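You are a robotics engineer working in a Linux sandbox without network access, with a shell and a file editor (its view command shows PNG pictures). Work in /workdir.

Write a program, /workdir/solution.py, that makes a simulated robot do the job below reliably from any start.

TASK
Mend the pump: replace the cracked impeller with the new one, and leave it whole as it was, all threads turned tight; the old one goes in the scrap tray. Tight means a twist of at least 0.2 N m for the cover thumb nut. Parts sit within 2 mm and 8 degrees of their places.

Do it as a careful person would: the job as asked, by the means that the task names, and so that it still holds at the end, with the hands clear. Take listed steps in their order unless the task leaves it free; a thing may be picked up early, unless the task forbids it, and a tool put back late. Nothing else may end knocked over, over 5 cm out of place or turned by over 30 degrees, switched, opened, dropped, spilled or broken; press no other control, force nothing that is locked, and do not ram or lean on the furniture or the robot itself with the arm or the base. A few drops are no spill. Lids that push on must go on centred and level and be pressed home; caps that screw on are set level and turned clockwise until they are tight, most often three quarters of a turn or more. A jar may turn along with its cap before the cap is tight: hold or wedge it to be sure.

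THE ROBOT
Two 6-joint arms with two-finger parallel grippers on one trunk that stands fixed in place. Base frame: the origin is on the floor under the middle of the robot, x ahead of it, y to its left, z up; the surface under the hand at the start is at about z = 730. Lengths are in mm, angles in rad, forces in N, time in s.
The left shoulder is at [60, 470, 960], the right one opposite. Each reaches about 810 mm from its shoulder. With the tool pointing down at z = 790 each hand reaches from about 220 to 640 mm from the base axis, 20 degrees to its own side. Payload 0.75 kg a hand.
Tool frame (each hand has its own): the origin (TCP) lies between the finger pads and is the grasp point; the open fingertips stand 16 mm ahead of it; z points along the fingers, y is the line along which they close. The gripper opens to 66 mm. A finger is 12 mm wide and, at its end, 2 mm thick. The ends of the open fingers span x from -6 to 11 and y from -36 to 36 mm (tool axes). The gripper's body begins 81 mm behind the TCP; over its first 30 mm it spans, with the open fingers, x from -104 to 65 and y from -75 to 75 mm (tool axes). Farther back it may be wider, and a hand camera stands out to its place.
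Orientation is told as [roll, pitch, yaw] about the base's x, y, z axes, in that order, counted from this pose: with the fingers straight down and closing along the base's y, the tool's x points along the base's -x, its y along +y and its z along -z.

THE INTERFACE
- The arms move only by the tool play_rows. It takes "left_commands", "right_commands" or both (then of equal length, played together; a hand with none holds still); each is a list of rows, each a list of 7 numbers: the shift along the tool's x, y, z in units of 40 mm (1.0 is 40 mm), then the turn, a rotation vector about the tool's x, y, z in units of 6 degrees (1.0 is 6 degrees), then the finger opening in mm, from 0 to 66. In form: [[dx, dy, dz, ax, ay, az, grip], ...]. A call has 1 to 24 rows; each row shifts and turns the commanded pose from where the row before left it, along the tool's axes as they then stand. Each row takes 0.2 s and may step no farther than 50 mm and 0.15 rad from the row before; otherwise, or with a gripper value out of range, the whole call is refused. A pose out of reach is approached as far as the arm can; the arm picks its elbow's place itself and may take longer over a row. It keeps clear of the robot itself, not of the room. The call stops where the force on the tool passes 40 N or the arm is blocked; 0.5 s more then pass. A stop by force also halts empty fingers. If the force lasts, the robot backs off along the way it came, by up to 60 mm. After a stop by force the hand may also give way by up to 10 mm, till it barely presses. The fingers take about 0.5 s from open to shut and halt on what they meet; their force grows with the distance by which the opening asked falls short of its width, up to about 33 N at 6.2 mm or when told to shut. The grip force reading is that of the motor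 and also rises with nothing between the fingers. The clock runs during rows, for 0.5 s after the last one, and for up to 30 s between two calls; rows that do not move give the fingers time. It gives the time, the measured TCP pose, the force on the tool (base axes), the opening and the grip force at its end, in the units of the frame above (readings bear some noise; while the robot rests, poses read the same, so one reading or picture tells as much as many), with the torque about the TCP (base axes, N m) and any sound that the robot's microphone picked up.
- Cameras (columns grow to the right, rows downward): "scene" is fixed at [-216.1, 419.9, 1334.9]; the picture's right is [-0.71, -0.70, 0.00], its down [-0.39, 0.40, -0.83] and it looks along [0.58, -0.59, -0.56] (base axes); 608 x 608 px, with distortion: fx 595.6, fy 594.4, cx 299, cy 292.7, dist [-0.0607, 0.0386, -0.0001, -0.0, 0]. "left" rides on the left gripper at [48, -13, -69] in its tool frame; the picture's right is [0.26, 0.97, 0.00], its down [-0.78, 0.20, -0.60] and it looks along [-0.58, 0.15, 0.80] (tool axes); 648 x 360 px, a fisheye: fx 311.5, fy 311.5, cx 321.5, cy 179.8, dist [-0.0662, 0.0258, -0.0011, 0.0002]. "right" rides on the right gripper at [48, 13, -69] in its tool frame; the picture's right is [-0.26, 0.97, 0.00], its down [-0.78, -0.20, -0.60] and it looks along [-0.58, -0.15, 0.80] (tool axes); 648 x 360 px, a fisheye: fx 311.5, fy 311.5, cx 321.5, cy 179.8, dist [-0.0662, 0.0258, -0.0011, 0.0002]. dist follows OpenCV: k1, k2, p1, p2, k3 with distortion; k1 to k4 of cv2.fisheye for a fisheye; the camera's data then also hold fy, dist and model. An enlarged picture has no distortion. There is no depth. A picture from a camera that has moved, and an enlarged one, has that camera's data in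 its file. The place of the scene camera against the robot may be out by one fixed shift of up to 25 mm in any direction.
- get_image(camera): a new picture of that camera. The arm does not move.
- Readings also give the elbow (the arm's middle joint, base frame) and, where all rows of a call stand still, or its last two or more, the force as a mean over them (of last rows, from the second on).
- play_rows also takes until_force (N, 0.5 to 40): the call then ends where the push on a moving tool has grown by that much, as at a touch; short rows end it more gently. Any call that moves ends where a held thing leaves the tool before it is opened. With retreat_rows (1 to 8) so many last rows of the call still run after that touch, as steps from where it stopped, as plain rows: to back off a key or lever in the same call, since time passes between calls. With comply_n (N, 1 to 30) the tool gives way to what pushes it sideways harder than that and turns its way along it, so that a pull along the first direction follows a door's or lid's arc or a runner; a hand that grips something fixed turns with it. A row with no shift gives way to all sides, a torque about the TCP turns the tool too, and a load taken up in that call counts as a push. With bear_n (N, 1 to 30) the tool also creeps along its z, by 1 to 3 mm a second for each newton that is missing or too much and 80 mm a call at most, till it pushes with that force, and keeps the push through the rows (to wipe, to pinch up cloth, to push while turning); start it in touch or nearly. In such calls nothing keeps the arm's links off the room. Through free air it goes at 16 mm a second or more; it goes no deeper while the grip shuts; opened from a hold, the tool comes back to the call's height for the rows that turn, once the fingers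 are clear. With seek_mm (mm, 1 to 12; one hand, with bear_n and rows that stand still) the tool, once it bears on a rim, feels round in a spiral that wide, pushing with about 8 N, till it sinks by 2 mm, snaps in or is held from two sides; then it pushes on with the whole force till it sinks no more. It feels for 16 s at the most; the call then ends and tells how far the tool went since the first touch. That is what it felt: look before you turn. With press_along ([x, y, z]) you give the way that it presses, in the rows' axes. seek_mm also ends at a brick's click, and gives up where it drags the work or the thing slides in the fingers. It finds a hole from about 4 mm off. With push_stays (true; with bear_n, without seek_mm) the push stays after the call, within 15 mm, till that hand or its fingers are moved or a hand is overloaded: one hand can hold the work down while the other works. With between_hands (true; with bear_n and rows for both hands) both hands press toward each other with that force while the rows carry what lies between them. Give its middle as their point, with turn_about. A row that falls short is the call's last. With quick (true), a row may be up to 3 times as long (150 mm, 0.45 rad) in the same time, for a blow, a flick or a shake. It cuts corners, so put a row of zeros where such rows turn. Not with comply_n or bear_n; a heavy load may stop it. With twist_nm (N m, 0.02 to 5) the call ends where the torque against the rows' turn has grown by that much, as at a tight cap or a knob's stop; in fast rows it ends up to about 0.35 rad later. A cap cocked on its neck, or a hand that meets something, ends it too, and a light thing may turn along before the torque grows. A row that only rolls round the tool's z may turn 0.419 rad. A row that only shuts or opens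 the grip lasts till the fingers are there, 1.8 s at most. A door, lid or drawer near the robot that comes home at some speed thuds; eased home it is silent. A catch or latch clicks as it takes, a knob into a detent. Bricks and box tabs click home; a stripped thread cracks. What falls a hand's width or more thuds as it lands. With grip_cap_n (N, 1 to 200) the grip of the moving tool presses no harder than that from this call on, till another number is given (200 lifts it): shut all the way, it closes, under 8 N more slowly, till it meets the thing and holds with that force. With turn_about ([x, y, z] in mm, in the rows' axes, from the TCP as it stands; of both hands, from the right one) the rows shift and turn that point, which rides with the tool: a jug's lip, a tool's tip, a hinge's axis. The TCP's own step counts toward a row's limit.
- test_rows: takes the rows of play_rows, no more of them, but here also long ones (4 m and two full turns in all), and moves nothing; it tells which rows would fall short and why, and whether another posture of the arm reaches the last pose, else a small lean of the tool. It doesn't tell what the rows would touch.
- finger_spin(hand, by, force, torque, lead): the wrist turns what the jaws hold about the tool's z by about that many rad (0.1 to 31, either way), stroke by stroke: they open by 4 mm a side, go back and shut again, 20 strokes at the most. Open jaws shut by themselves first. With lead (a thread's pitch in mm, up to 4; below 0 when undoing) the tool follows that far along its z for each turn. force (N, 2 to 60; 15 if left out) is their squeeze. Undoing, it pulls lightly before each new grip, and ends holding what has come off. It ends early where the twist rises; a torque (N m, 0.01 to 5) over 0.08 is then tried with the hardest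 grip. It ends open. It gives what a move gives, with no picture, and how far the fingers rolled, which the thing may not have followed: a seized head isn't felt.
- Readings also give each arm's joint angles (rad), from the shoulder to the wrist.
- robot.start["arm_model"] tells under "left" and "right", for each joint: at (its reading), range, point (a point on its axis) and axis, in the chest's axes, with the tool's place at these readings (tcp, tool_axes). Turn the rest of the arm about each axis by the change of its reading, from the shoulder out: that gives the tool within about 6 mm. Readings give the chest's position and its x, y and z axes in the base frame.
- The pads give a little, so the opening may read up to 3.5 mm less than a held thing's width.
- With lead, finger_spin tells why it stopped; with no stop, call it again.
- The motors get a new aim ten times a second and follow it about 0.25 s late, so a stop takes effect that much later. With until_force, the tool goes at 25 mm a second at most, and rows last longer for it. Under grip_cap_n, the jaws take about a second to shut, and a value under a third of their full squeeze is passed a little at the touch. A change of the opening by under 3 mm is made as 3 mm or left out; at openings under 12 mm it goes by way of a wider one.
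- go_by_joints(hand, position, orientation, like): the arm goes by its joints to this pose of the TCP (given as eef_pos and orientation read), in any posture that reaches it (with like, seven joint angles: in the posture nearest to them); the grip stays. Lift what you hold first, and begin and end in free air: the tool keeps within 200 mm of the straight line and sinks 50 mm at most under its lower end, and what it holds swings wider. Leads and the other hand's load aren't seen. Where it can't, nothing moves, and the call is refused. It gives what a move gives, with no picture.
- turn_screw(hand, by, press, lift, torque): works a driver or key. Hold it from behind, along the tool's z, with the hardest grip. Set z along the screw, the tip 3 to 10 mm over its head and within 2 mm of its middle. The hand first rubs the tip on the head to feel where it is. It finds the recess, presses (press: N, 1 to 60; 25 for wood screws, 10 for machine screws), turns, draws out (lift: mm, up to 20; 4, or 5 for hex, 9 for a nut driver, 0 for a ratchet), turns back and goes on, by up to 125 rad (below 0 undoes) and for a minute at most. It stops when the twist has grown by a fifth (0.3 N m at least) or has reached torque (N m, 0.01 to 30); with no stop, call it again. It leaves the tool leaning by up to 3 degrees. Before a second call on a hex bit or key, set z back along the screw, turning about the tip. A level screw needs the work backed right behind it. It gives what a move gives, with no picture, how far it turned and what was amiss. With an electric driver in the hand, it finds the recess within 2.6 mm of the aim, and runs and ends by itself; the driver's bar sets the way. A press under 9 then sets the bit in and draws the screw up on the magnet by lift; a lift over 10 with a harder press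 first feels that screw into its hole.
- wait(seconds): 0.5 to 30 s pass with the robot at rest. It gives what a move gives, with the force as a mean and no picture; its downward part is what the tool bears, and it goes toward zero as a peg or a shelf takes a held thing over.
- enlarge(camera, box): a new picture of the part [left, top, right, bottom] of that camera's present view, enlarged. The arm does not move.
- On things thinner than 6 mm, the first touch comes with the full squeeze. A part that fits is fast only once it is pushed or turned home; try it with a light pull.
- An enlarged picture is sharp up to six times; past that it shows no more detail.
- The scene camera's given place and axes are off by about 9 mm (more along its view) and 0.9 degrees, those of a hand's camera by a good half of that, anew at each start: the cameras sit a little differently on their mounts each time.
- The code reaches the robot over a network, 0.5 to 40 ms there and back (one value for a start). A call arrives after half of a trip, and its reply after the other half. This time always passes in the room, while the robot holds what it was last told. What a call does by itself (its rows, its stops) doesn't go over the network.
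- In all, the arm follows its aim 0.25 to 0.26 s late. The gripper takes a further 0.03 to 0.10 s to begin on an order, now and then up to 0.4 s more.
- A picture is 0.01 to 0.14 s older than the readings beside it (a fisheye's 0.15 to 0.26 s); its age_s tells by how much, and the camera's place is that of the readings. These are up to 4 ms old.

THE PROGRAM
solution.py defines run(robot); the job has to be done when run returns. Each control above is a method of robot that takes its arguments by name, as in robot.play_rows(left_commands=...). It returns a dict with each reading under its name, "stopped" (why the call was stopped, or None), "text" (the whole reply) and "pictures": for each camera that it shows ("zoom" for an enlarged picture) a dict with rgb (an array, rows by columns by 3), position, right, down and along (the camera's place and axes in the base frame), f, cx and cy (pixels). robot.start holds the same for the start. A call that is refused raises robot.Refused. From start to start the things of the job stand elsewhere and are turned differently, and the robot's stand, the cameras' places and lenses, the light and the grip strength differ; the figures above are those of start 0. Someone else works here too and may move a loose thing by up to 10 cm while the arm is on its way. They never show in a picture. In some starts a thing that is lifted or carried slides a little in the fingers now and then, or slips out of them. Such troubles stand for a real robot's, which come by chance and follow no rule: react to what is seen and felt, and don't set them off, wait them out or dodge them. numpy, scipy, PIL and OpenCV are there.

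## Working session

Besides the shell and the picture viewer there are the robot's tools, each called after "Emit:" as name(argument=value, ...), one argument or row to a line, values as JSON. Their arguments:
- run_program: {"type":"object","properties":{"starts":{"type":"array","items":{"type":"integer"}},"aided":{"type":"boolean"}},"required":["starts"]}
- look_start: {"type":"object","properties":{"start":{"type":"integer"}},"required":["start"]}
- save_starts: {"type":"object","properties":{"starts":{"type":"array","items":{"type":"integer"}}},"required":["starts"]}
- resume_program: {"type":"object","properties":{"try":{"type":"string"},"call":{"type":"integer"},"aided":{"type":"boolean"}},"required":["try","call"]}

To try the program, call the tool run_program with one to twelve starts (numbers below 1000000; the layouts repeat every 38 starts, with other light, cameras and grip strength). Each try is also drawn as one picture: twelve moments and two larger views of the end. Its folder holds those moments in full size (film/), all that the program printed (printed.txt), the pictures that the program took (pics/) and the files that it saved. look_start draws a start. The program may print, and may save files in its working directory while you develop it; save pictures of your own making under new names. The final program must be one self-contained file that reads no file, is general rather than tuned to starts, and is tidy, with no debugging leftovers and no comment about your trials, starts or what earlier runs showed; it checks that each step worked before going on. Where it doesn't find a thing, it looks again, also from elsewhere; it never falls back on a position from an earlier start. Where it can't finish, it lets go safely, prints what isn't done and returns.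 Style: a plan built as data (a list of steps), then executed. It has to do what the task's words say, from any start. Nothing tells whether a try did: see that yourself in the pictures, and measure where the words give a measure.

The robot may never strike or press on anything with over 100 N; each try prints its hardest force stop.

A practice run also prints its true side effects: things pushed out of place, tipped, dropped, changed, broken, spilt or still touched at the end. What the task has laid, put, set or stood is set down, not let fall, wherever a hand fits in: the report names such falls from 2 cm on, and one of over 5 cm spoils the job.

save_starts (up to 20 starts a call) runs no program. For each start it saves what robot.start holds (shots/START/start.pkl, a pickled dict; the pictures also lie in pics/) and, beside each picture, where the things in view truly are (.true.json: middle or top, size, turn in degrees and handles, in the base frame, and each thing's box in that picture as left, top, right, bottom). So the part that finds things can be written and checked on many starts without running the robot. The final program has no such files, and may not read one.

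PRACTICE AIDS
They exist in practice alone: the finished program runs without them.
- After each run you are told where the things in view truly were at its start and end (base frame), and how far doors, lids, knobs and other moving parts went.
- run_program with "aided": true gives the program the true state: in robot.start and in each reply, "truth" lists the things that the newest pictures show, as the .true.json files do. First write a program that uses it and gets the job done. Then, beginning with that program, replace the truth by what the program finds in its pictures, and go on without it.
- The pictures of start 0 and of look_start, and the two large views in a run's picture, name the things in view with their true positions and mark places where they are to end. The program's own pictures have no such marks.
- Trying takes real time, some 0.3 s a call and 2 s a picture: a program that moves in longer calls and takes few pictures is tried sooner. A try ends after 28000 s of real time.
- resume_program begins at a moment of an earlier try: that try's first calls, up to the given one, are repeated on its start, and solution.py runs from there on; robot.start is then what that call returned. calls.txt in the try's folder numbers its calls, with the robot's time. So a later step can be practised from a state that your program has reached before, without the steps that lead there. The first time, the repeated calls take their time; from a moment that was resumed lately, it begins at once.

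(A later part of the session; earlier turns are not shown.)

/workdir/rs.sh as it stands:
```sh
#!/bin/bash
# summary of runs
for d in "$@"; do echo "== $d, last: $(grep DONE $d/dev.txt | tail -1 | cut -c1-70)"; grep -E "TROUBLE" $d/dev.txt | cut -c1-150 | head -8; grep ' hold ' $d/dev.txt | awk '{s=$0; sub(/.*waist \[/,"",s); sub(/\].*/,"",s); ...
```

Emit:
run_program(
  starts=[10,15,18,21,26,28,32,33],
)

```text
start 10: the program ran to its end; ended at 675 s after 438 calls; force stops 0; side effects: none; picture: runs/039_start10/film.png
truly, at the start (base frame, mm): new impeller middle [377.0, -107.0, 752.0], turned -139.0 degrees; pump cover middle [350.0, 45.0, 821.0], turned -90.0 degrees; cover thumb nut middle [350.0, 99.0, 822.0], turned -90.0 degrees; cover thumb nut middle [350.0, -9.0, 822.0], turned -90.0 degrees; pump scrap top [381.0, 188.0, 734.0], turned -167.0 degrees; scrap tray middle [381.0, 188.0, 741.0], turned -167.0 degrees; black lead boot middle [425.0, -381.0, 754.0], turned 0.0 degrees; leaflet middle [643.0, -62.0, 856.0], turned -92.0 degrees; red lead boot middle [425.0, -443.0, 754.0], turned 0.0 degrees; black coil lead middle [540.0, -381.0, 752.0]
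truly, at the end (base frame, mm): pump cover middle [350.0, 44.0, 821.0], turned -90.0 degrees; cover thumb nut middle [350.0, 99.0, 822.0], turned 71.0 degrees; cover thumb nut middle [350.0, -9.0, 822.0], turned 15.0 degrees; cracked impeller middle [380.0, 183.0, 756.0], turned -62.0 degrees; pump scrap top [382.0, 187.0, 734.0], turned -167.0 degrees; black lead boot middle [425.0, -381.0, 754.0], turned 0.0 degrees; red lead boot middle [425.0, -443.0, 754.0], turned 0.0 degrees; red lead boot middle [425.0, -505.0, 754.0], turned 0.0 degrees; scrap tray middle [382.0, 187.0, 741.0], turned -167.0 degrees; black coil lead middle [540.0, -381.0, 752.0]; red spark plug lead middle [558.0, -443.0, 750.0]; red spark plug lead middle [558.0, -505.0, 750.0]
The pump is mended.

start 15: the program ran to its end; ended at 741 s after 503 calls; force stops 1, the hardest at 46 N; side effects: none; picture: runs/039_start15/film.png
truly, at the start (base frame, mm): new impeller middle [508.0, -63.0, 752.0], turned -98.0 degrees; pump cover middle [400.0, 45.0, 821.0], turned -90.0 degrees; cover thumb nut middle [400.0, 99.0, 822.0], turned -90.0 degrees; cover thumb nut middle [400.0, -9.0, 822.0], turned -90.0 degrees; pump scrap top [350.0, 165.0, 734.0], turned -88.0 degrees; scrap tray middle [350.0, 165.0, 741.0], turned -88.0 degrees; leaflet middle [698.0, 1.0, 856.0], turned -82.0 degrees; black lead boot middle [475.0, -381.0, 754.0], turned 0.0 degrees
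truly, at the end (base frame, mm): pump cover middle [399.0, 44.0, 821.0], turned -90.0 degrees; cover thumb nut middle [400.0, 99.0, 822.0], turned 103.0 degrees; cover thumb nut middle [400.0, -9.0, 822.0], turned 142.0 degrees; cracked impeller middle [352.0, 163.0, 756.0], turned -88.0 degrees; pump scrap top [350.0, 165.0, 734.0], turned -88.0 degrees; black lead boot middle [475.0, -381.0, 754.0], turned 0.0 degrees; red lead boot middle [475.0, -443.0, 754.0], turned 0.0 degrees; red lead boot middle [475.0, -505.0, 754.0], turned 0.0 degrees; scrap tray middle [350.0, 165.0, 741.0], turned -88.0 degrees; black coil lead middle [590.0, -381.0, 752.0]
Trying to screw the right thumb nut on tight: stopped in row 8 (right hand): the force on the tool passed its limit at 46 N (the readings are from after the stop); the commanded pose is now the measured one.
The pump is mended.

start 18: the program ran to its end; ended at 1256 s after 711 calls; force stops 0; side effects: pump nut1 on the floor; picture: runs/039_start18/film.png
truly, at the start (base frame, mm): new impeller middle [454.0, -130.0, 752.0], turned 149.0 degrees; pump cover middle [450.0, -5.0, 821.0], turned -90.0 degrees; cover thumb nut middle [450.0, 49.0, 822.0], turned -90.0 degrees; cover thumb nut middle [450.0, -59.0, 822.0], turned -90.0 degrees; pump scrap top [454.0, 130.0, 734.0], turned 88.0 degrees; scrap tray middle [454.0, 130.0, 741.0], turned 88.0 degrees
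truly, at the end (base frame, mm): pump cover middle [451.0, -4.0, 821.0], turned -90.0 degrees; cover thumb nut middle [450.0, 49.0, 822.0], turned 77.0 degrees; cracked impeller middle [454.0, 127.0, 756.0], turned -92.0 degrees; pump scrap top [454.0, 130.0, 734.0], turned 88.0 degrees; black lead boot middle [525.0, -431.0, 754.0], turned 0.0 degrees; red lead boot middle [525.0, -493.0, 754.0], turned 0.0 degrees; red lead boot middle [525.0, -555.0, 754.0], turned 0.0 degrees; scrap tray middle [454.0, 130.0, 741.0], turned 88.0 degrees
Trying to screw the right thumb nut on tight: stopped in row 7 (right hand): the held thing left the tool; the commanded pose is now the measured one.
Trying to screw the right thumb nut on tight: the right thumb nut isn't between the fingers.
Trying to screw the right thumb nut on tight: the right thumb nut lies where no hand can take it.
Trying to screw the right thumb nut on tight: the right thumb nut lies where no hand can take it.
Trying to screw the right thumb nut on tight: the right thumb nut lies where no hand can take it.
Trying to screw the right thumb nut on tight: the right thumb nut isn't between the fingers.
Trying to screw the right thumb nut on tight: the right thumb nut isn't between the fingers.
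Trying to screw the right thumb nut on tight: the right thumb nut is not where it was.
Trying to screw the right thumb nut on tight: the right thumb nut can't be found.
Trying to screw the right thumb nut on tight: the right thumb nut isn't between the fingers.
Not done: screw the right thumb nut on tight; move the hands clear.

start 21: the program ran to its end; ended at 720 s after 471 calls; force stops 0; side effects: none; picture: runs/039_start21/film.png
truly, at the start (base frame, mm): new impeller middle [240.0, -7.0, 752.0], turned 105.0 degrees; pump cover middle [400.0, 95.0, 821.0], turned -90.0 degrees; cover thumb nut middle [400.0, 149.0, 822.0], turned -90.0 degrees; cover thumb nut middle [400.0, 41.0, 822.0], turned -90.0 degrees; pump scrap top [424.0, 243.0, 734.0], turned 18.0 degrees; scrap tray middle [424.0, 243.0, 741.0], turned 18.0 degrees; black lead boot middle [475.0, -331.0, 754.0], turned 0.0 degrees
truly, at the end (base frame, mm): pump cover middle [400.0, 94.0, 821.0], turned -90.0 degrees; cover thumb nut middle [400.0, 149.0, 822.0], turned 134.0 degrees; cover thumb nut middle [400.0, 41.0, 822.0], turned 50.0 degrees; cracked impeller middle [429.0, 242.0, 756.0], turned -72.0 degrees; pump scrap top [426.0, 242.0, 734.0], turned 18.0 degrees; red lead boot middle [475.0, -393.0, 754.0], turned 0.0 degrees; black lead boot middle [475.0, -331.0, 754.0], turned 0.0 degrees; red lead boot middle [475.0, -455.0, 754.0], turned 0.0 degrees; scrap tray middle [426.0, 242.0, 741.0], turned 18.0 degrees; black coil lead middle [590.0, -331.0, 752.0]
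The pump is mended.

start 26: the program ran to its end; ended at 788 s after 536 calls; force stops 0; side effects: none; picture: runs/039_start26/film.png
truly, at the start (base frame, mm): new impeller middle [423.0, -206.0, 752.0], turned 8.0 degrees; pump cover middle [400.0, 45.0, 821.0], turned -90.0 degrees; cover thumb nut middle [400.0, 99.0, 822.0], turned -90.0 degrees; cover thumb nut middle [400.0, -9.0, 822.0], turned -90.0 degrees; pump scrap top [390.0, 195.0, 734.0], turned -90.0 degrees; scrap tray middle [390.0, 195.0, 741.0], turned -90.0 degrees; black lead boot middle [475.0, -381.0, 754.0], turned 0.0 degrees; red lead boot middle [475.0, -443.0, 754.0], turned 0.0 degrees
truly, at the end (base frame, mm): pump cover middle [401.0, 45.0, 821.0], turned -90.0 degrees; cover thumb nut middle [400.0, 99.0, 822.0], turned 134.0 degrees; cover thumb nut middle [400.0, -9.0, 822.0], turned 136.0 degrees; cracked impeller middle [391.0, 193.0, 756.0], turned -105.0 degrees; pump scrap top [390.0, 195.0, 734.0], turned -90.0 degrees; black lead boot middle [475.0, -381.0, 754.0], turned 0.0 degrees; red lead boot middle [475.0, -443.0, 754.0], turned 0.0 degrees; red lead boot middle [475.0, -505.0, 754.0], turned 0.0 degrees; scrap tray middle [390.0, 195.0, 741.0], turned -90.0 degrees; black coil lead middle [590.0, -381.0, 752.0]; red spark plug lead middle [608.0, -443.0, 750.0]
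The pump is mended.

start 28: the program ran to its end; ended at 745 s after 497 calls; force stops 0; side effects: none; picture: runs/039_start28/film.png
truly, at the start (base frame, mm): new impeller middle [482.0, -19.0, 752.0], turned 148.0 degrees; pump cover middle [400.0, 95.0, 821.0], turned -90.0 degrees; cover thumb nut middle [400.0, 149.0, 822.0], turned -90.0 degrees; cover thumb nut middle [400.0, 41.0, 822.0], turned -90.0 degrees; pump scrap top [418.0, 245.0, 734.0], turned -61.0 degrees; scrap tray middle [418.0, 245.0, 741.0], turned -61.0 degrees; black lead boot middle [475.0, -331.0, 754.0], turned 0.0 degrees; leaflet middle [675.0, 3.0, 856.0], turned -91.0 degrees; red lead boot middle [475.0, -393.0, 754.0], turned 0.0 degrees; black coil lead middle [590.0, -331.0, 752.0]; red lead boot middle [475.0, -455.0, 754.0], turned 0.0 degrees
truly, at the end (base frame, mm): pump cover middle [401.0, 94.0, 821.0], turned -90.0 degrees; cover thumb nut middle [400.0, 149.0, 822.0], turned 136.0 degrees; cover thumb nut middle [400.0, 41.0, 822.0], turned 71.0 degrees; cracked impeller middle [417.0, 245.0, 756.0], turned -76.0 degrees; pump scrap top [418.0, 245.0, 734.0], turned -61.0 degrees; red lead boot middle [475.0, -393.0, 754.0], turned 0.0 degrees; black lead boot middle [475.0, -331.0, 754.0], turned 0.0 degrees; red lead boot middle [475.0, -455.0, 754.0], turned 0.0 degrees; scrap tray middle [418.0, 245.0, 741.0], turned -61.0 degrees; black coil lead middle [590.0, -331.0, 752.0]; red spark plug lead middle [608.0, -393.0, 750.0]
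The pump is mended.

start 32: the program ran to its end; ended at 842 s after 573 calls; force stops 0; side effects: none; picture: runs/039_start32/film.png
truly, at the start (base frame, mm): new impeller middle [498.0, -123.0, 752.0], turned 170.0 degrees; pump cover middle [400.0, -5.0, 821.0], turned -90.0 degrees; cover thumb nut middle [400.0, 49.0, 822.0], turned -90.0 degrees; cover thumb nut middle [400.0, -59.0, 822.0], turned -90.0 degrees; pump scrap top [413.0, 134.0, 734.0], turned 3.0 degrees; scrap tray middle [413.0, 134.0, 741.0], turned 3.0 degrees; black lead boot middle [475.0, -431.0, 754.0], turned 0.0 degrees; leaflet middle [686.0, -74.0, 856.0], turned -83.0 degrees; red lead boot middle [475.0, -493.0, 754.0], turned 0.0 degrees; black coil lead middle [590.0, -431.0, 752.0]
truly, at the end (base frame, mm): pump cover middle [401.0, -5.0, 821.0], turned -90.0 degrees; cover thumb nut middle [400.0, 49.0, 822.0], turned -56.0 degrees; cover thumb nut middle [400.0, -59.0, 822.0], turned -158.0 degrees; cracked impeller middle [413.0, 134.0, 756.0], turned -72.0 degrees; pump scrap top [413.0, 134.0, 734.0], turned 3.0 degrees; black lead boot middle [475.0, -431.0, 754.0], turned 0.0 degrees; red lead boot middle [475.0, -493.0, 754.0], turned 0.0 degrees; red lead boot middle [475.0, -555.0, 754.0], turned 0.0 degrees; scrap tray middle [413.0, 134.0, 741.0], turned 3.0 degrees; black coil lead middle [590.0, -431.0, 752.0]
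Trying to unscrew the right thumb nut and lay it aside: the right thumb nut has slipped out of the fingers.
Trying to unscrew the right thumb nut and lay it aside: stopped in row 1 (right hand): the held thing left the tool; the commanded pose is now the measured one.
Trying to lay the cover aside: stopped in row 4 (right hand): the held thing left the tool; the commanded pose is now the measured one.
The pump is mended.

start 33: the program ran to its end; ended at 949 s after 631 calls; force stops 1, the hardest at 52 N; side effects: none; picture: runs/039_start33/film.png
truly, at the start (base frame, mm): new impeller middle [365.0, -164.0, 752.0], turned -122.0 degrees; pump cover middle [350.0, 45.0, 821.0], turned -90.0 degrees; cover thumb nut middle [350.0, 99.0, 822.0], turned -90.0 degrees; cover thumb nut middle [350.0, -9.0, 822.0], turned -90.0 degrees; pump scrap top [340.0, 195.0, 734.0], turned -90.0 degrees; scrap tray middle [340.0, 195.0, 741.0], turned -90.0 degrees; leaflet middle [659.0, 22.0, 856.0], turned -79.0 degrees
truly, at the end (base frame, mm): pump cover middle [350.0, 45.0, 821.0], turned -90.0 degrees; cover thumb nut middle [350.0, 99.0, 822.0], turned 96.0 degrees; cover thumb nut middle [350.0, -9.0, 822.0], turned 127.0 degrees; cracked impeller middle [340.0, 193.0, 756.0], turned -75.0 degrees; pump scrap top [340.0, 195.0, 734.0], turned -90.0 degrees; black lead boot middle [425.0, -381.0, 754.0], turned 0.0 degrees; red lead boot middle [425.0, -443.0, 754.0], turned 0.0 degrees; red lead boot middle [425.0, -505.0, 754.0], turned 0.0 degrees; scrap tray middle [340.0, 195.0, 741.0], turned -90.0 degrees; black coil lead middle [540.0, -381.0, 752.0]; red spark plug lead middle [558.0, -443.0, 750.0]; red spark plug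 lead middle [558.0, -505.0, 750.0]
Trying to unscrew the right thumb nut and lay it aside: the right thumb nut isn't between the fingers.
Trying to screw the right thumb nut on tight: stopped in row 3 (right hand): the force on the tool passed its limit at 52 N (the readings are from after the stop); the commanded pose is now the measured one.
The pump is mended.
```

```bash
cd /workdir; ./rs.sh runs/039_*; grep -v ' spot ' runs/039_start18/dev.txt | awk '/DONE screw the left/{f=1} f' | cut -c1-220 | head -90
```

```text
== runs/039_start10, last: [438 675s] DONE move the hands clear cpu 26.91
sinks: 4
[228 372s] r seated new impeller [-0.18 -0.31  0.23 -0.1   0.07  0.01] OK 0.66/172
[259 409s] r seated cover [-0.48 -0.51  0.06 -0.22  0.26  0.13] OK 0.91/157
[288 446s] l seated left thumb nut [-0.05  0.05 -0.16 -0.14 -0.07  0.04] OK 0.99/127
[344 534s] l seated left thumb nut [ 0.    0.02 -0.19  0.03 -0.02  0.04] OK 0.85/126
[376 577s] r seated right thumb nut [ 0.01  0.1   0.17  0.14  0.17 -0.14] OK 0.99/130
[437 670s] r seated right thumb nut [-0.12  0.02  0.14  0.   -0.08 -0.07] OK 0.88/127
== runs/039_start15, last: [503 741s] DONE move the hands clear cpu 23.66
[473 706s] TROUBLE screw the right thumb nut on tight stopped in row 8 (right hand): the force on the tool passed its limit at 46 N (the readings are 
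[265 410s] r hold cover 0.92/203 waist [ 3.5 -0.1 16.9] change [ 0.9 -0.2  3.1] (405.3,-119.4,838.4 y-33.1 t1.3)  open 29.4
[268 413s] r hold cover 0.95/202 waist [ 3.5 -0.1 17.1] change [-0.1 -0.  -0.2] (409.3,-116.5,754.7 y-29.8 t0.1)  open 29.4
[290 437s] r hold cover 0.89/160 waist [ 4.7 -0.  16.8] change [0.3 0.6 2.7] (346.8,76.9,838.8 y-2.6 t1.2)  open 29.4
[295 443s] r hold cover 0.84/181 waist [ 4.7 -0.  16.8] change [0.  0.2 0.3] (399.0,47.8,840.0 y-0.2 t0.2)  open 29.4
sinks: 6
[252 395s] r seated new impeller [0.1  0.28 0.22 0.03 0.22 0.26] OK 0.67/187
[309 460s] r seated cover [-0.28 -0.38  0.48 -0.38  0.46 -0.15] OK 0.93/145
[353 514s] l seated left thumb nut [-0.18 -0.06 -0.   -0.09  0.04  0.14] OK 0.95/126
[409 601s] l seated left thumb nut [-0.15 -0.06  0.18  0.05 -0.09 -0.11] OK 0.84/130
[435 635s] r seated right thumb nut [ 0.16  0.08  0.22  0.07 -0.29  0.12] OK 0.96/130
[502 738s] r seated right thumb nut [-0.76 -0.1  -0.14  0.1  -0.25 -0.17] OK 0.92/130
== runs/039_start18, last: [380 570s] DONE screw the left thumb nut on tight cpu 21.57
[393 590s] TROUBLE screw the right thumb nut on tight stopped in row 7 (right hand): the held thing left the tool; the commanded pose is now the measu
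[469 755s] TROUBLE screw the right thumb nut on tight the right thumb nut isn't between the fingers
[481 778s] TROUBLE screw the right thumb nut on tight the right thumb nut lies where no hand can take it
[491 800s] TROUBLE screw the right thumb nut on tight the right thumb nut lies where no hand can take it
[499 815s] TROUBLE screw the right thumb nut on tight the right thumb nut lies where no hand can take it
[535 885s] TROUBLE screw the right thumb nut on tight the right thumb nut isn't between the fingers
[569 951s] TROUBLE screw the right thumb nut on tight the right thumb nut isn't between the fingers
[590 996s] TROUBLE screw the right thumb nut on tight the right thumb nut is not where it was
[196 324s] l hold cracked impeller 0.88/217 waist [ 3.8  0.1 13.8] change [ 0.5 -3.4  0.1] (445.1,-3.2,835.9 y0.1 t1.8)  open 16.6
[200 327s] l hold cracked impeller 0.83/169 waist [ 3.8  0.1 13.4] change [ 0.  -0.2  0.1] (351.7,53.2,852.1 y3.9 t9.1)  open 16.6
[204 332s] l hold cracked impeller 0.86/215 waist [ 3.8  0.  13.6] change [-0.1  0.2  0. ] (450.0,126.9,762.3 y-2.3 t0.3)  open 16.6
sinks: 5
[252 395s] r seated new impeller [-0.21 -0.15  0.29  0.01 -0.15 -0.34] OK 0.60/178
[285 433s] r seated cover [ 0.06  0.08  0.01 -0.02  0.13  0.02] OK 0.99/159
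[315 472s] l seated left thumb nut [-0.03 -0.01 -0.06 -0.23 -0.09  0.07] OK 0.96/131
[380 570s] l seated left thumb nut [ 0.02  0.02  0.   -0.11  0.09  0.02] OK 0.90/126
== runs/039_start21, last: [471 720s] DONE move the hands clear cpu 32.28
sinks: 8
[256 418s] l seated new impeller [0.14 0.06 0.56 0.06 0.08 0.75] OK 0.76/218
[288 456s] l seated cover [ 0.24 -0.36 -0.15  0.03  0.4  -0.15] OK 0.88/197
[314 485s] l seated left thumb nut [-0.19  0.03 -0.28 -0.   -0.1   0.09] OK 0.96/130
[369 570s] l seated left thumb nut [ 0.03 -0.26 -0.27 -0.06 -0.02 -0.02] OK 0.73/128
[411 624s] l seated right thumb nut [ 0.03 -0.01 -0.31  0.05  0.12  0.09] OK 0.93/125
[470 715s] l seated right thumb nut [-0.24  0.3  -0.61 -0.02 -0.04  0.02] OK 0.89/129
== runs/039_start26, last: [536 788s] DONE move the hands clear cpu 26.47
sinks: 23
[243 387s] r seated new impeller [ 0.17 -0.12  0.23 -0.02  0.12 -0.  ] OK 0.68/192
[276 428s] l seated cover [ 0.19 -0.2  -0.14  0.22  0.38 -0.13] OK 0.91/154
[346 513s] l seated left thumb nut [ 0.09  0.01 -0.13 -0.18  0.12 -0.06] OK 0.90/126
[399 597s] l seated left thumb nut [ 0.05 -0.13 -0.16  0.05 -0.   -0.08] OK 0.86/127
[476 694s] r seated right thumb nut [ 0.2   0.01  0.17  0.05 -0.14  0.18] OK 0.95/131
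[535 785s] r seated right thumb nut [ 0.33 -0.26 -0.69  0.11 -0.    0.13] OK 0.84/126
== runs/039_start28, last: [497 745s] DONE move the hands clear cpu 31.31
[218 356s] r hold new impeller 0.88/234 waist [ 3.3 -0.3 19.3] change [-0.7 -0.2 -2.6] (275.6,-57.0,751.1 y63.2 t0.5)  open 15.8
sinks: 9
[275 435s] l seated new impeller [-0.21  0.24  0.79 -0.36  0.28 -0.19] OK 0.67/214
[306 470s] l seated cover [ 0.13 -0.28 -0.09  0.12  0.19 -0.1 ] OK 0.98/159
[345 518s] l seated left thumb nut [ 0.06 -0.09  0.23 -0.1   0.15  0.08] OK 0.95/128
[398 600s] l seated left thumb nut [ 0.17 -0.37 -0.54  0.04 -0.07 -0.11] OK 0.77/127
[440 652s] l seated right thumb nut [-0.01  0.02 -0.27 -0.01 -0.16  0.17] OK 0.86/129
[496 740s] l seated right thumb nut [ 0.02  0.21 -0.1   0.07  0.01  0.01] OK 0.85/130
== runs/039_start32, last: [573 842s] DONE move the hands clear cpu 39.12
[146 261s] TROUBLE unscrew the right thumb nut and lay it aside the right thumb nut has slipped out of the fingers
[149 265s] TROUBLE unscrew the right thumb nut and lay it aside stopped in row 1 (right hand): the held thing left the tool; the commanded pose is now
[198 334s] TROUBLE lay the cover aside stopped in row 4 (right hand): the held thing left the tool; the commanded pose is now the measured one
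sinks: 12
[311 479s] r seated new impeller [-0.15 -0.04  0.22 -0.12  0.01  0.31] OK 0.68/230
[349 522s] r seated cover [ 0.08  0.12 -0.02 -0.    0.04 -0.05] OK 0.93/155
[391 576s] l seated left thumb nut [-0.19 -0.02 -0.3   0.05 -0.19 -0.  ] OK 0.95/127
[444 660s] l seated left thumb nut [-0.04  0.23 -0.14 -0.    0.06 -0.06] OK 0.77/127
[496 727s] r seated right thumb nut [ 0.14 -0.18 -0.11 -0.02 -0.08  0.01] OK 0.96/129
[571 836s] r seated right thumb nut [ 0.1  -0.2  -0.22 -0.04  0.04 -0.03] OK 0.76/127
== runs/039_start33, last: [631 949s] DONE move the hands clear cpu 35.62
[138 259s] TROUBLE unscrew the right thumb nut and lay it aside the right thumb nut isn't between the fingers
[596 912s] TROUBLE screw the right thumb nut on tight stopped in row 3 (right hand): the force on the tool passed its limit at 52 N (the readings are 
[221 387s] r hold cover 0.94/188 waist [ 4.6  0.  16. ] change [ 0.2 -0.2  1.4] (273.9,-200.3,753.3 y58.4 t0.5)  open 29.6
sinks: 23
[388 603s] r seated new impeller [0.14 0.16 0.3  0.18 0.07 0.14] OK 0.61/175
[432 657s] r seated cover [-0.06 -0.06  0.1   0.13  0.16  0.1 ] OK 0.96/144
[466 701s] l seated left thumb nut [-0.09 -0.02 -0.05 -0.18 -0.05 -0.1 ] OK 0.97/127
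[520 787s] l seated left thumb nut [ 0.04 -0.07  0.07  0.02 -0.03  0.16] OK 0.70/126
[558 840s] r seated right thumb nut [-0.14 -0.28  0.29 -0.23 -0.01 -0.22] OK 0.96/130
[630 946s] r seated right thumb nut [ 0.08 -0.06 -0.   -0.01  0.06  0.06] OK 0.88/125
[380 570s] DONE screw the left thumb nut on tight cpu 21.57
[380 570s] choose right thumb nut 10.52 ('right', '(447.2,-59.8,815.0 y-150.0 t0.0)', 'leans', array([0.12, 0.12]))
[385 579s] r pump OK 0.88/143 arm [ 0.1  0.8  0.3 -0.2  0.1 -0.1]  
[385 579s] r resight right thumb nut OK 0.83/125 arm [ 0.  0. -0.  0.  0. -0.] (322.7,-49.7,730.0 y-150.0 t0.0) 
[388 582s] r pump OK 0.79/121 arm [ 0.1 -0.   0.2  0.   0.1  0.1]  
[388 582s] r resight right thumb nut OK 0.76/128 arm [-0.  0.  0.  0. -0.  0.] (322.8,-50.0,730.0 y-150.2 t0.0) 
[390 585s]    settled 1 [-0.05 -0.03  0.52] [0.16 0.11 0.22]
[391 586s] grip right thumb nut F=[-1.6, -2.8, -0.1] M=[-0.01, -0.04, 0.04] open=24.8 ff=32.6 lag=[ 1. -5. -6.  1.  3.  0.]
[393 590s] STOP stopped in row 7 (right hand): the held thing left the tool; the commanded pose is now the measured one
[393 590s] TROUBLE screw the right thumb nut on tight stopped in row 7 (right hand): the held thing left the tool; the commanded pose is now the measured one
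[400 599s] r pump OK 0.87/324 arm [ 0.2  0.3 -1.  -0.  -0.1  0. ]  
[403 604s] r pump OK 0.93/369 arm [ 0.2  0.1 -0.   0.1 -0.   0.1]  
[406 609s] r pump OK 0.89/340 arm [ 0.3  0.1 -0.1  0.  -0.1 -0. ]  
[409 616s] r pump OK 0.91/227 arm [ 0.1  0.  -0.4 -0.  -0.  -0.1]  
[412 622s] r pump OK 0.93/403 arm [-0.4 -0.1 -0.2 -0.1 -0.1  0.1]  
[415 631s] r pump OK 0.90/375 arm [-0.   0.1 -0.5 -0.1 -0.1  0. ]  
[419 642s] l pump OK 0.85/235 arm [ 0.3 -0.1  0.1  0.1  0.1 -0. ]  
[423 652s] r pump OK 0.91/302 arm [-0.1 -0.1 -0.4 -0.  -0.1  0.1]  
[427 661s] l pump OK 0.82/498 arm [-0.1 -0.2 -0.8 -0.2  0.3  0. ]  
[430 668s] l pump OK 0.87/207 arm [ 0.6  0.1  0.6  0.1  0.3 -0.1]  
[434 677s] r pump OK 0.95/398 arm [-0.  -0.1 -0.3  0.  -0.   0. ]  
[438 686s] l pump OK 0.90/225 arm [-0.1  0.4 -0.1 -0.1 -0.  -0.1]  
[442 694s] r pump OK 0.90/122 arm [ 0.1 -0.1  0.1 -0.   0.1  0. ]  
[445 700s] r pump OK 0.88/139 arm [ 0.1  0.1  0.1 -0.1  0.1 -0. ]  
[448 705s] r pump OK 0.92/148 arm [-0.   0.1 -0.  -0.   0.1 -0. ]  
[452 714s] l pump OK 0.90/349 arm [-0.2  0.4 -0.5 -0.1  0.   0. ]  
[456 725s] r pump OK 0.87/267 arm [-0.1  0.3 -0.4 -0.1 -0.   0. ]  
[460 738s] l pump no 0.73/45 arm [ 0.1 -0.1  0.2  0.1  0.  -0. ]  
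[460 738s] choose right thumb nut inf None
[460 738s] choose right thumb nut 188.39 ('left', '(307.2,-11.5,742.9 y-90.0 t90.0)', 'leans', array([0., 0.]))
[464 746s] l pump no 0.00/0 arm [0. 0. 0. 0. 0. 0.]  
[464 746s] l resight right thumb nut no 0.54/57 arm [ 0.  -0.1  0.   0.   0.   0. ] (228.9,150.9,742.9 y179.7 t90.0) 
[467 750s] l pump no 0.00/0 arm [0. 0. 0. 0. 0. 0.]  
[467 750s] l resight right thumb nut no 0.49/57 arm [-0.1  0.1 -0.1 -0.  -0.   0. ] (230.1,151.6,742.9 y-179.4 t90.0) 
[468 754s]    settled 0 [ 0.6  -0.14 -1.13] [-0.38  0.18  0.64]
[469 755s] grip right thumb nut F=[0.0, 0.9, 0.3] M=[-0.19, -0.04, 0.12] open=0.0 ff=25.4 lag=[ -2. -11.   6.   4.   7. -21.]
[469 755s] TROUBLE screw the right thumb nut on tight the right thumb nut isn't between the fingers
[477 768s] l pump OK 0.84/263 arm [ 0.5 -0.1  0.1  0.1  0.2 -0. ]  
[481 778s] r pump OK 0.92/146 arm [-0.1  0.5  0.1 -0.2  0.  -0.1]  
[481 778s] choose right thumb nut inf None
[481 778s] choose right thumb nut inf None
[481 778s] TROUBLE screw the right thumb nut on tight the right thumb nut lies where no hand can take it
[487 791s] l pump OK 0.90/177 arm [ 0.2 -0.3 -0.2  0.1  0.   0. ]  
[491 800s] r pump OK 0.88/127 arm [ 0.1  0.1  0.1 -0.1  0.1 -0. ]  
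[491 800s] choose right thumb nut inf None
[491 800s] choose right thumb nut inf None
[491 800s] TROUBLE screw the right thumb nut on tight the right thumb nut lies where no hand can take it
[496 809s] r pump OK 0.83/223 arm [ 0.1  0.1 -0.3  0.  -0.  -0. ]  
[499 815s] r pump OK 0.93/107 arm [ 0.1  0.5  0.2 -0.2 -0.  -0. ]  
[499 815s] choose right thumb nut inf None
[499 815s] choose right thumb nut inf None
[499 815s] TROUBLE screw the right thumb nut on tight the right thumb nut lies where no hand can take it
[504 824s] r pump OK 0.98/140 arm [ 0.1  0.2 -0.1 -0.   0.   0. ]  
[508 832s] l pump OK 0.91/123 arm [ 0.3 -0.3  0.2  0.1  0.1  0. ]  
[511 837s] l pump OK 0.83/193 arm [ 0.1  0.   0.   0.   0.1 -0. ]  
[515 847s] r pump OK 0.92/286 arm [ 0.3 -0.1 -0.5 -0.1 -0.1 -0. ]  
[518 856s] r pump no 0.87/35 arm [-0.3  0.1  0.1 -0.1 -0.1 -0.1]  
[522 867s] l pump OK 0.86/232 arm [-0.2 -0.2 -0.3  0.   0.   0.1]  
[522 867s] choose right thumb nut inf None
[522 867s] choose right thumb nut 64.49 ('left', '(307.2,25.9,732.2 y-90.0 t14.9)', 'leans', array([0.65, 0.65]))
[526 876s] l pump no 0.00/0 arm [0. 0. 0. 0. 0. 0.]  
[526 876s] l resight right thumb nut OK 0.89/117 arm [ 0.   0.1 -0.  -0.  -0.  -0. ] (214.5,84.0,759.4 y0.2 t95.4) 
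[529 878s] l pump no 0.00/0 arm [0. 0. 0. 0. 0. 0.]  
[529 878s] l resight right thumb nut OK 0.79/76 arm [ 0.1  0.1  0.  -0.   0.  -0. ] (216.0,82.7,759.4 y-0.0 t95.4) 
[534 884s]    settled 4 [-0.66 -0.1   0.83] [-0.19 -0.25  0.27]
[535 885s] grip right thumb nut F=[-6.9, 7.2, 3.3] M=[-0.09, -0.21, 0.14] open=0.0 ff=26.3 lag=[-4. -5.  5. -2.  5. -3.]
[535 885s] TROUBLE screw the right thumb nut on tight the right thumb nut isn't between the fingers
[543 897s] l pump OK 0.89/122 arm [ 0.1 -0.2  0.   0.1  0.   0. ]  
[547 906s] r pump OK 0.96/80 arm [ 0.1  0.3  0.2 -0.2  0.1 -0.1]  
[551 915s] l pump OK 0.92/146 arm [ 0.4  0.2  0.2 -0.1  0.3 -0. ]  
[554 920s] l pump OK 0.82/159 arm [ 0.3  0.   0.3 -0.   0.2  0.1]  
[557 928s] l pump OK 0.91/139 arm [-0.1  0.2 -0.2 -0.1 -0.   0. ]  
[560 933s] l pump OK 0.90/250 arm [-0.1 -0.5 -0.2  0.1 -0.1  0. ]  
[560 933s] choose right thumb nut inf None
[560 933s] choose right thumb nut 66.17 ('left', '(307.2,25.9,732.2 y-90.0 t14.9)', 'leans', array([0.67, 0.65]))
[564 942s] l pump no 0.00/0 arm [0. 0. 0. 0. 0. 0.]  
[564 942s] l resight right thumb nut no 0.51/66 arm [ 0.1 -0.1  0.1  0.   0.  -0. ] (213.5,74.8,742.8 y0.3 t90.7) 
[567 946s] l pump no 0.00/0 arm [0. 0. 0. 0. 0. 0.]  
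[567 946s] l resight right thumb nut no 0.54/65 arm [-0. -0. -0.  0.  0.  0.] (213.4,74.5,742.8 y0.7 t90.7) 
[568 950s]    settled 0 [-0.09  0.72 -0.9 ] [-0.   -0.3   0.01]
[569 951s] grip right thumb nut F=[-3.6, 3.5, 0.7] M=[-0.07, -0.23, 0.1] open=0.0 ff=25.1 lag=[ -2. -10.   2.   3.   7.  -4.]
[569 951s] TROUBLE screw the right thumb nut on tight the right thumb nut isn't between the fingers
[577 965s] l pump OK 0.85/115 arm [ 0.1 -0.2  0.   0.1  0.1 -0. ]  
[580 972s] l pump OK 0.86/150 arm [ 0.3  0.1  0.1 -0.1  0.2 -0. ]  
[583 980s] l pump OK 0.91/121 arm [ 0.1  0.2 -0.2 -0.1  0.  -0. ]  
[586 985s] l pump OK 0.92/264 arm [-0.2 -0.4 -0.3  0.1 -0.1  0.1]  
[586 985s] choose right thumb nut 27.27 ('right', '(447.2,-59.8,815.0 y-0.0 t0.0)', 'leans', array([0.27, 0.36]))
[590 996s] r pump OK 0.88/305 arm [ 0.4  0.  -0.2  0.1 -0.1 -0.1]  
[590 996s] r resight right thumb nut no 0.18/129 arm [-0.  0.  0.  0.  0. -0.] (456.0,-48.0,825.2 y0.8 t19.8) 
[590 996s] TROUBLE screw the right thumb nut on tight the right thumb nut is not where it was
```

```bash
cd /workdir; grep -v ' spot ' runs/039_start32/dev.txt | awk '/DONE unscrew the left/{f=1} /DONE lay the cover/{exit} f' | grep -v -E "settled 0|stroke" | cut -c1-220; cat x_drop.py mkstate.py
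```

```text
[84 149s] DONE unscrew the left thumb nut and lay it aside cpu 11.91
[89 158s] r pump OK 0.78/288 arm [-0.7 -0.3 -0.1 -0.2 -0.2  0. ]  
[92 161s] r pump OK 0.87/291 arm [ 0.3 -0.7  0.3 -0.1 -0.  -0. ]  
[96 166s]    settled 3 [ 0.11 -0.78 -0.22] [ 0.08 -0.13  0.04]
[97 167s] grip right thumb nut F=[-2.1, -3.1, -0.2] M=[0.06, -0.27, 0.0] open=24.3 ff=33.3 lag=[  1. -10.   3.   4.  -4.   2.]
[101 176s]    settled 1 [ 0.22 -0.94 -0.26] [ 0.29 -0.1   0.72]
[102 178s] grip right thumb nut F=[-6.7, -8.9, -0.1] M=[0.12, -0.27, 0.02] open=24.3 ff=32.8 lag=[  1. -10.   3.   4.  -4.   1.]
[106 187s] grip right thumb nut F=[-4.9, -7.1, 0.1] M=[0.22, -0.2, -0.07] open=24.8 ff=32.8 lag=[ 1. -9.  1.  3. -1. -4.]
[112 198s]    settled 3 [-0.45 -1.14 -1.37] [ 0.35 -0.24  0.25]
[113 199s] grip right thumb nut F=[-4.3, -6.3, 0.1] M=[0.19, -0.12, 0.01] open=24.3 ff=32.7 lag=[ 0. -8. -1.  3.  1. -5.]
[117 208s]    settled 1 [ 0.24 -0.51  0.09] [ 0.44 -0.16  0.37]
[118 210s] grip right thumb nut F=[0.7, 1.5, 1.0] M=[-0.18, 0.1, 0.01] open=24.5 ff=33.2 lag=[  1. -10.  -0.   4.  -3.  -3.]
[123 220s]    settled 2 [-0.21 -1.14 -1.39] [ 0.39 -0.44  0.25]
[124 221s] grip right thumb nut F=[-7.6, -10.8, -0.8] M=[0.22, -0.24, 0.02] open=24.8 ff=33.0 lag=[  1. -12.   9.   3. -12.  -4.]
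[128 230s]    settled 1 [-0.14 -0.7   0.08] [ 0.53 -0.25  0.36]
[129 231s] grip right thumb nut F=[-6.8, -8.4, -0.3] M=[0.19, -0.16, 0.02] open=24.3 ff=33.2 lag=[  1. -10.   3.   1.  -5.  -3.]
[134 241s]    settled 2 [ 0.32 -0.31  0.29] [ 0.53 -0.56  0.31]
[135 242s] grip right thumb nut F=[-3.6, -4.8, -0.8] M=[0.14, -0.16, 0.0] open=24.5 ff=32.9 lag=[ 1. -9.  4.  2. -5. -2.]
[137 248s] pull 6.79  F=[0.9, 1.8, -4.9] M=[0.13, -0.17, 0.0] open=24.5 ff=32.8 lag=[ -0. -40.  -2.   3.   2.   2.]
[141 252s] r hold right thumb nut 0.90/126 waist [-0.2 -0.2  9.4] change [-0.2 -0.6  0.5] (396.9,-56.4,842.3 y-0.6 t0.7)  open 24.5
[141 252s] r pump OK 0.90/233 arm [-0.2  0.2  0.1 -0.2 -0.1 -0.2]  
[141 252s] choose right thumb nut 1.69 ('right', '(287.0,-78.4,730.0 y-150.0 t0.0)', 'leans', array([0.01, 0.01]))
[146 261s] TROUBLE unscrew the right thumb nut and lay it aside the right thumb nut has slipped out of the fingers
[149 265s] STOP stopped in row 1 (right hand): the held thing left the tool; the commanded pose is now the measured one
[149 265s] TROUBLE unscrew the right thumb nut and lay it aside stopped in row 1 (right hand): the held thing left the tool; the commanded pose is now the measured one
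[155 274s] r pump OK 0.87/382 arm [-0.9  1.5 -1.2 -0.1 -0.1 -0.1]  
[158 281s] r pump OK 0.89/318 arm [ 0.4  0.8 -0.4 -0.1  0.1  0. ]  
[158 281s] choose right thumb nut 2.69 ('right', '(287.0,-33.4,730.0 y-150.0 t0.0)', 'leans', array([0.12, 0.12]))
[162 290s] r pump OK 0.77/289 arm [ 0.5  0.8  0.1 -0.2  0.   0. ]  
[162 290s] r resight right thumb nut OK 0.92/124 arm [-0. -0. -0. -0.  0. -0.] (286.4,-78.9,730.0 y-151.1 t0.0) 
[165 293s] r pump OK 0.66/181 arm [-0.   0.6  0.3 -0.   0.   0.1]  
[165 293s] r resight right thumb nut OK 0.85/132 arm [-0. -0.  0.  0. -0. -0.] (286.2,-79.3,730.0 y-151.3 t0.0) 
[169 298s]    settled 3 [-0.41 -0.3   0.64] [ 0.12 -0.    0.31]
[170 300s] grip right thumb nut F=[-0.5, -0.2, -0.5] M=[-0.06, 0.06, -0.01] open=24.8 ff=33.3 lag=[-0. -4.  4.  4. -4. -1.]
[174 304s] r hold right thumb nut 0.87/123 waist [ 3.  -0.2 10.3] change [ 0.1  0.5 -0. ] (286.3,-83.9,844.9 y-151.1 t1.9)  open 24.8
[174 304s] r pump OK 0.86/116 arm [-0.1 -0.2 -0.3  0.  -0.1  0.1]  
[174 304s] choose right thumb nut 2.14 ('right', '(287.0,-33.4,730.0 y-150.0 t0.0)', 'leans', array([0.12, 0.13]))
[178 309s] r hold right thumb nut 0.87/125 waist [ 3.2 -0.1 10. ] change [ 0.2  0.1 -0.1] (286.9,-34.1,752.1 y-149.9 t0.3)  open 24.8
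[178 309s] r pump OK 0.79/112 arm [ 0.   0.7  1.  -0.1  0.2  0. ]  
[180 312s] down right thumb nut 0.14 F=[-4.0, -7.6, 12.9] M=[-0.19, 0.26, 0.07] open=24.8 ff=33.2 lag=[ -1.  22.  -0.  -1. -16.   5.]
[184 316s] r pump OK 0.82/142 arm [-0.1  0.   0.1 -0.   0.   0.1]  
[184 316s] r resight right thumb nut OK 0.82/131 arm [ 0. -0. -0. -0.  0. -0.] (286.6,-34.7,730.0 y-149.6 t0.0) 
[184 316s] DONE unscrew the right thumb nut and lay it aside cpu 23.86
[184 316s] choose cover 9.8 ('right', '(317.0,-138.4,730.0 y30.0 t0.0)', 'leans', array([0.12, 0.12]))
[188 321s] r pump OK 0.94/195 arm [-0.8 -0.5 -0.2 -0.  -0.1  0. ]  
[191 323s] r pump OK 0.86/238 arm [-0.4 -0.  -0.  -0.1  0.  -0. ]  
[195 328s]    settled 3 [ 0.08 -0.32 -0.83] [ 0.51 -0.26 -0.1 ]
[196 330s] grip cover F=[-4.8, -7.4, -0.4] M=[0.22, -0.1, -0.01] open=29.1 ff=32.9 lag=[ 1. -6.  1. -4. -4. -0.]
[198 334s] STOP stopped in row 4 (right hand): the held thing left the tool; the commanded pose is now the measured one
[198 334s] TROUBLE lay the cover aside stopped in row 4 (right hand): the held thing left the tool; the commanded pose is now the measured one
[204 342s] r pump no 0.26/821 arm [ 0.  -0.  -0.2 -0.1  0.1 -0.1]  
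[207 346s] r pump no 0.25/789 arm [ 0.3 -0.  -0.1 -0.1 -0.   0. ]  
[207 346s] choose cover 9.75 ('right', '(317.0,-138.4,730.0 y30.0 t0.0)', 'leans', array([0.12, 0.12]))
[210 351s] r pump OK 0.87/240 arm [-0.1  0.1 -0.1 -0.   0.  -0.1]  
[213 353s] r pump OK 0.87/240 arm [-0.1  0.4  0.1 -0.   0.  -0.1]  
[220 362s]    settled 6 [2.1  1.49 2.38] [ 0.8  -0.6  -0.23]
[221 363s] grip cover F=[-1.6, -2.2, 0.0] M=[0.02, -0.01, 0.01] open=28.7 ff=32.7 lag=[-0. -7.  7. -0. -7.  1.]
[225 368s] r hold cover 0.95/176 waist [ 0.8  0.1 10.5] change [ 0.  -3.6 -0.7] (393.3,-5.7,838.8 y0.6 t2.7)  open 28.6
[225 368s] r pump OK 0.83/88 arm [-0.2 -0.2  0.   0.1 -0.1  0. ]  
[225 368s] choose cover 2.05 ('right', '(317.0,-138.4,730.0 y30.0 t0.0)', 'leans', array([0.04, 0.04]))
[230 374s] r hold cover 0.91/220 waist [ 0.8  0.  10.6] change [ 0.  0. -0.] (318.0,-137.3,759.4 y30.0 t0.2)  open 28.6
[230 374s] r pump OK 0.82/150 arm [ 0.9 -0.2  0.6 -0.   0.3  0.1]  
[232 378s] down cover 0.84 F=[-0.9, -1.5, 11.6] M=[-0.21, 0.44, 0.1] open=28.6 ff=32.7 lag=[ 3. 28.  1. -5. -6. 11.]
[236 382s] r pump OK 0.83/217 arm [ 0.1  0.1 -0.2  0.   0.2  0. ]  
[236 382s] r resight cover OK 0.99/180 arm [-0.1 -0.   0.5  0.  -0.1 -0. ] (319.0,-138.6,730.2 y30.6 t0.0) 

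def drop(job, thing, pose):
    job.find(thing)
    if not job.holder(thing):
        job.fetch(thing, np.array([pose @ upright((0,0,0), yaw) for yaw in YAWS]))
    arm = job.holder(thing)
    _, _, target = job.choose(thing, np.array([pose @ upright((0,0,0), yaw) for yaw in YAWS]), 0.0) or (0,0,pose)
    job.travel(arm, target @ inv(arm.hold))
    arm.squeeze(thing.width + 14, grip_cap_n=200)
    arm.note(job.robot.wait(seconds=1.0))
    arm.step(arm.eased(raised(arm.pose, 30)))
    thing.pose, arm.held, thing.lost, thing.handled = target, None, True, True
    job.recover()
    say('DROPPED', thing, pose_text(target))
from dv import *
run,n,left=sys.argv[1],int(sys.argv[2]),int(sys.argv[3])
L={e['n']:e for e in loadlog('runs/'+run)}; st=L[n]['state']; st['left']=left
pickle.dump(st,open(f'runs/{run}/state{n}.pkl','wb'))
```

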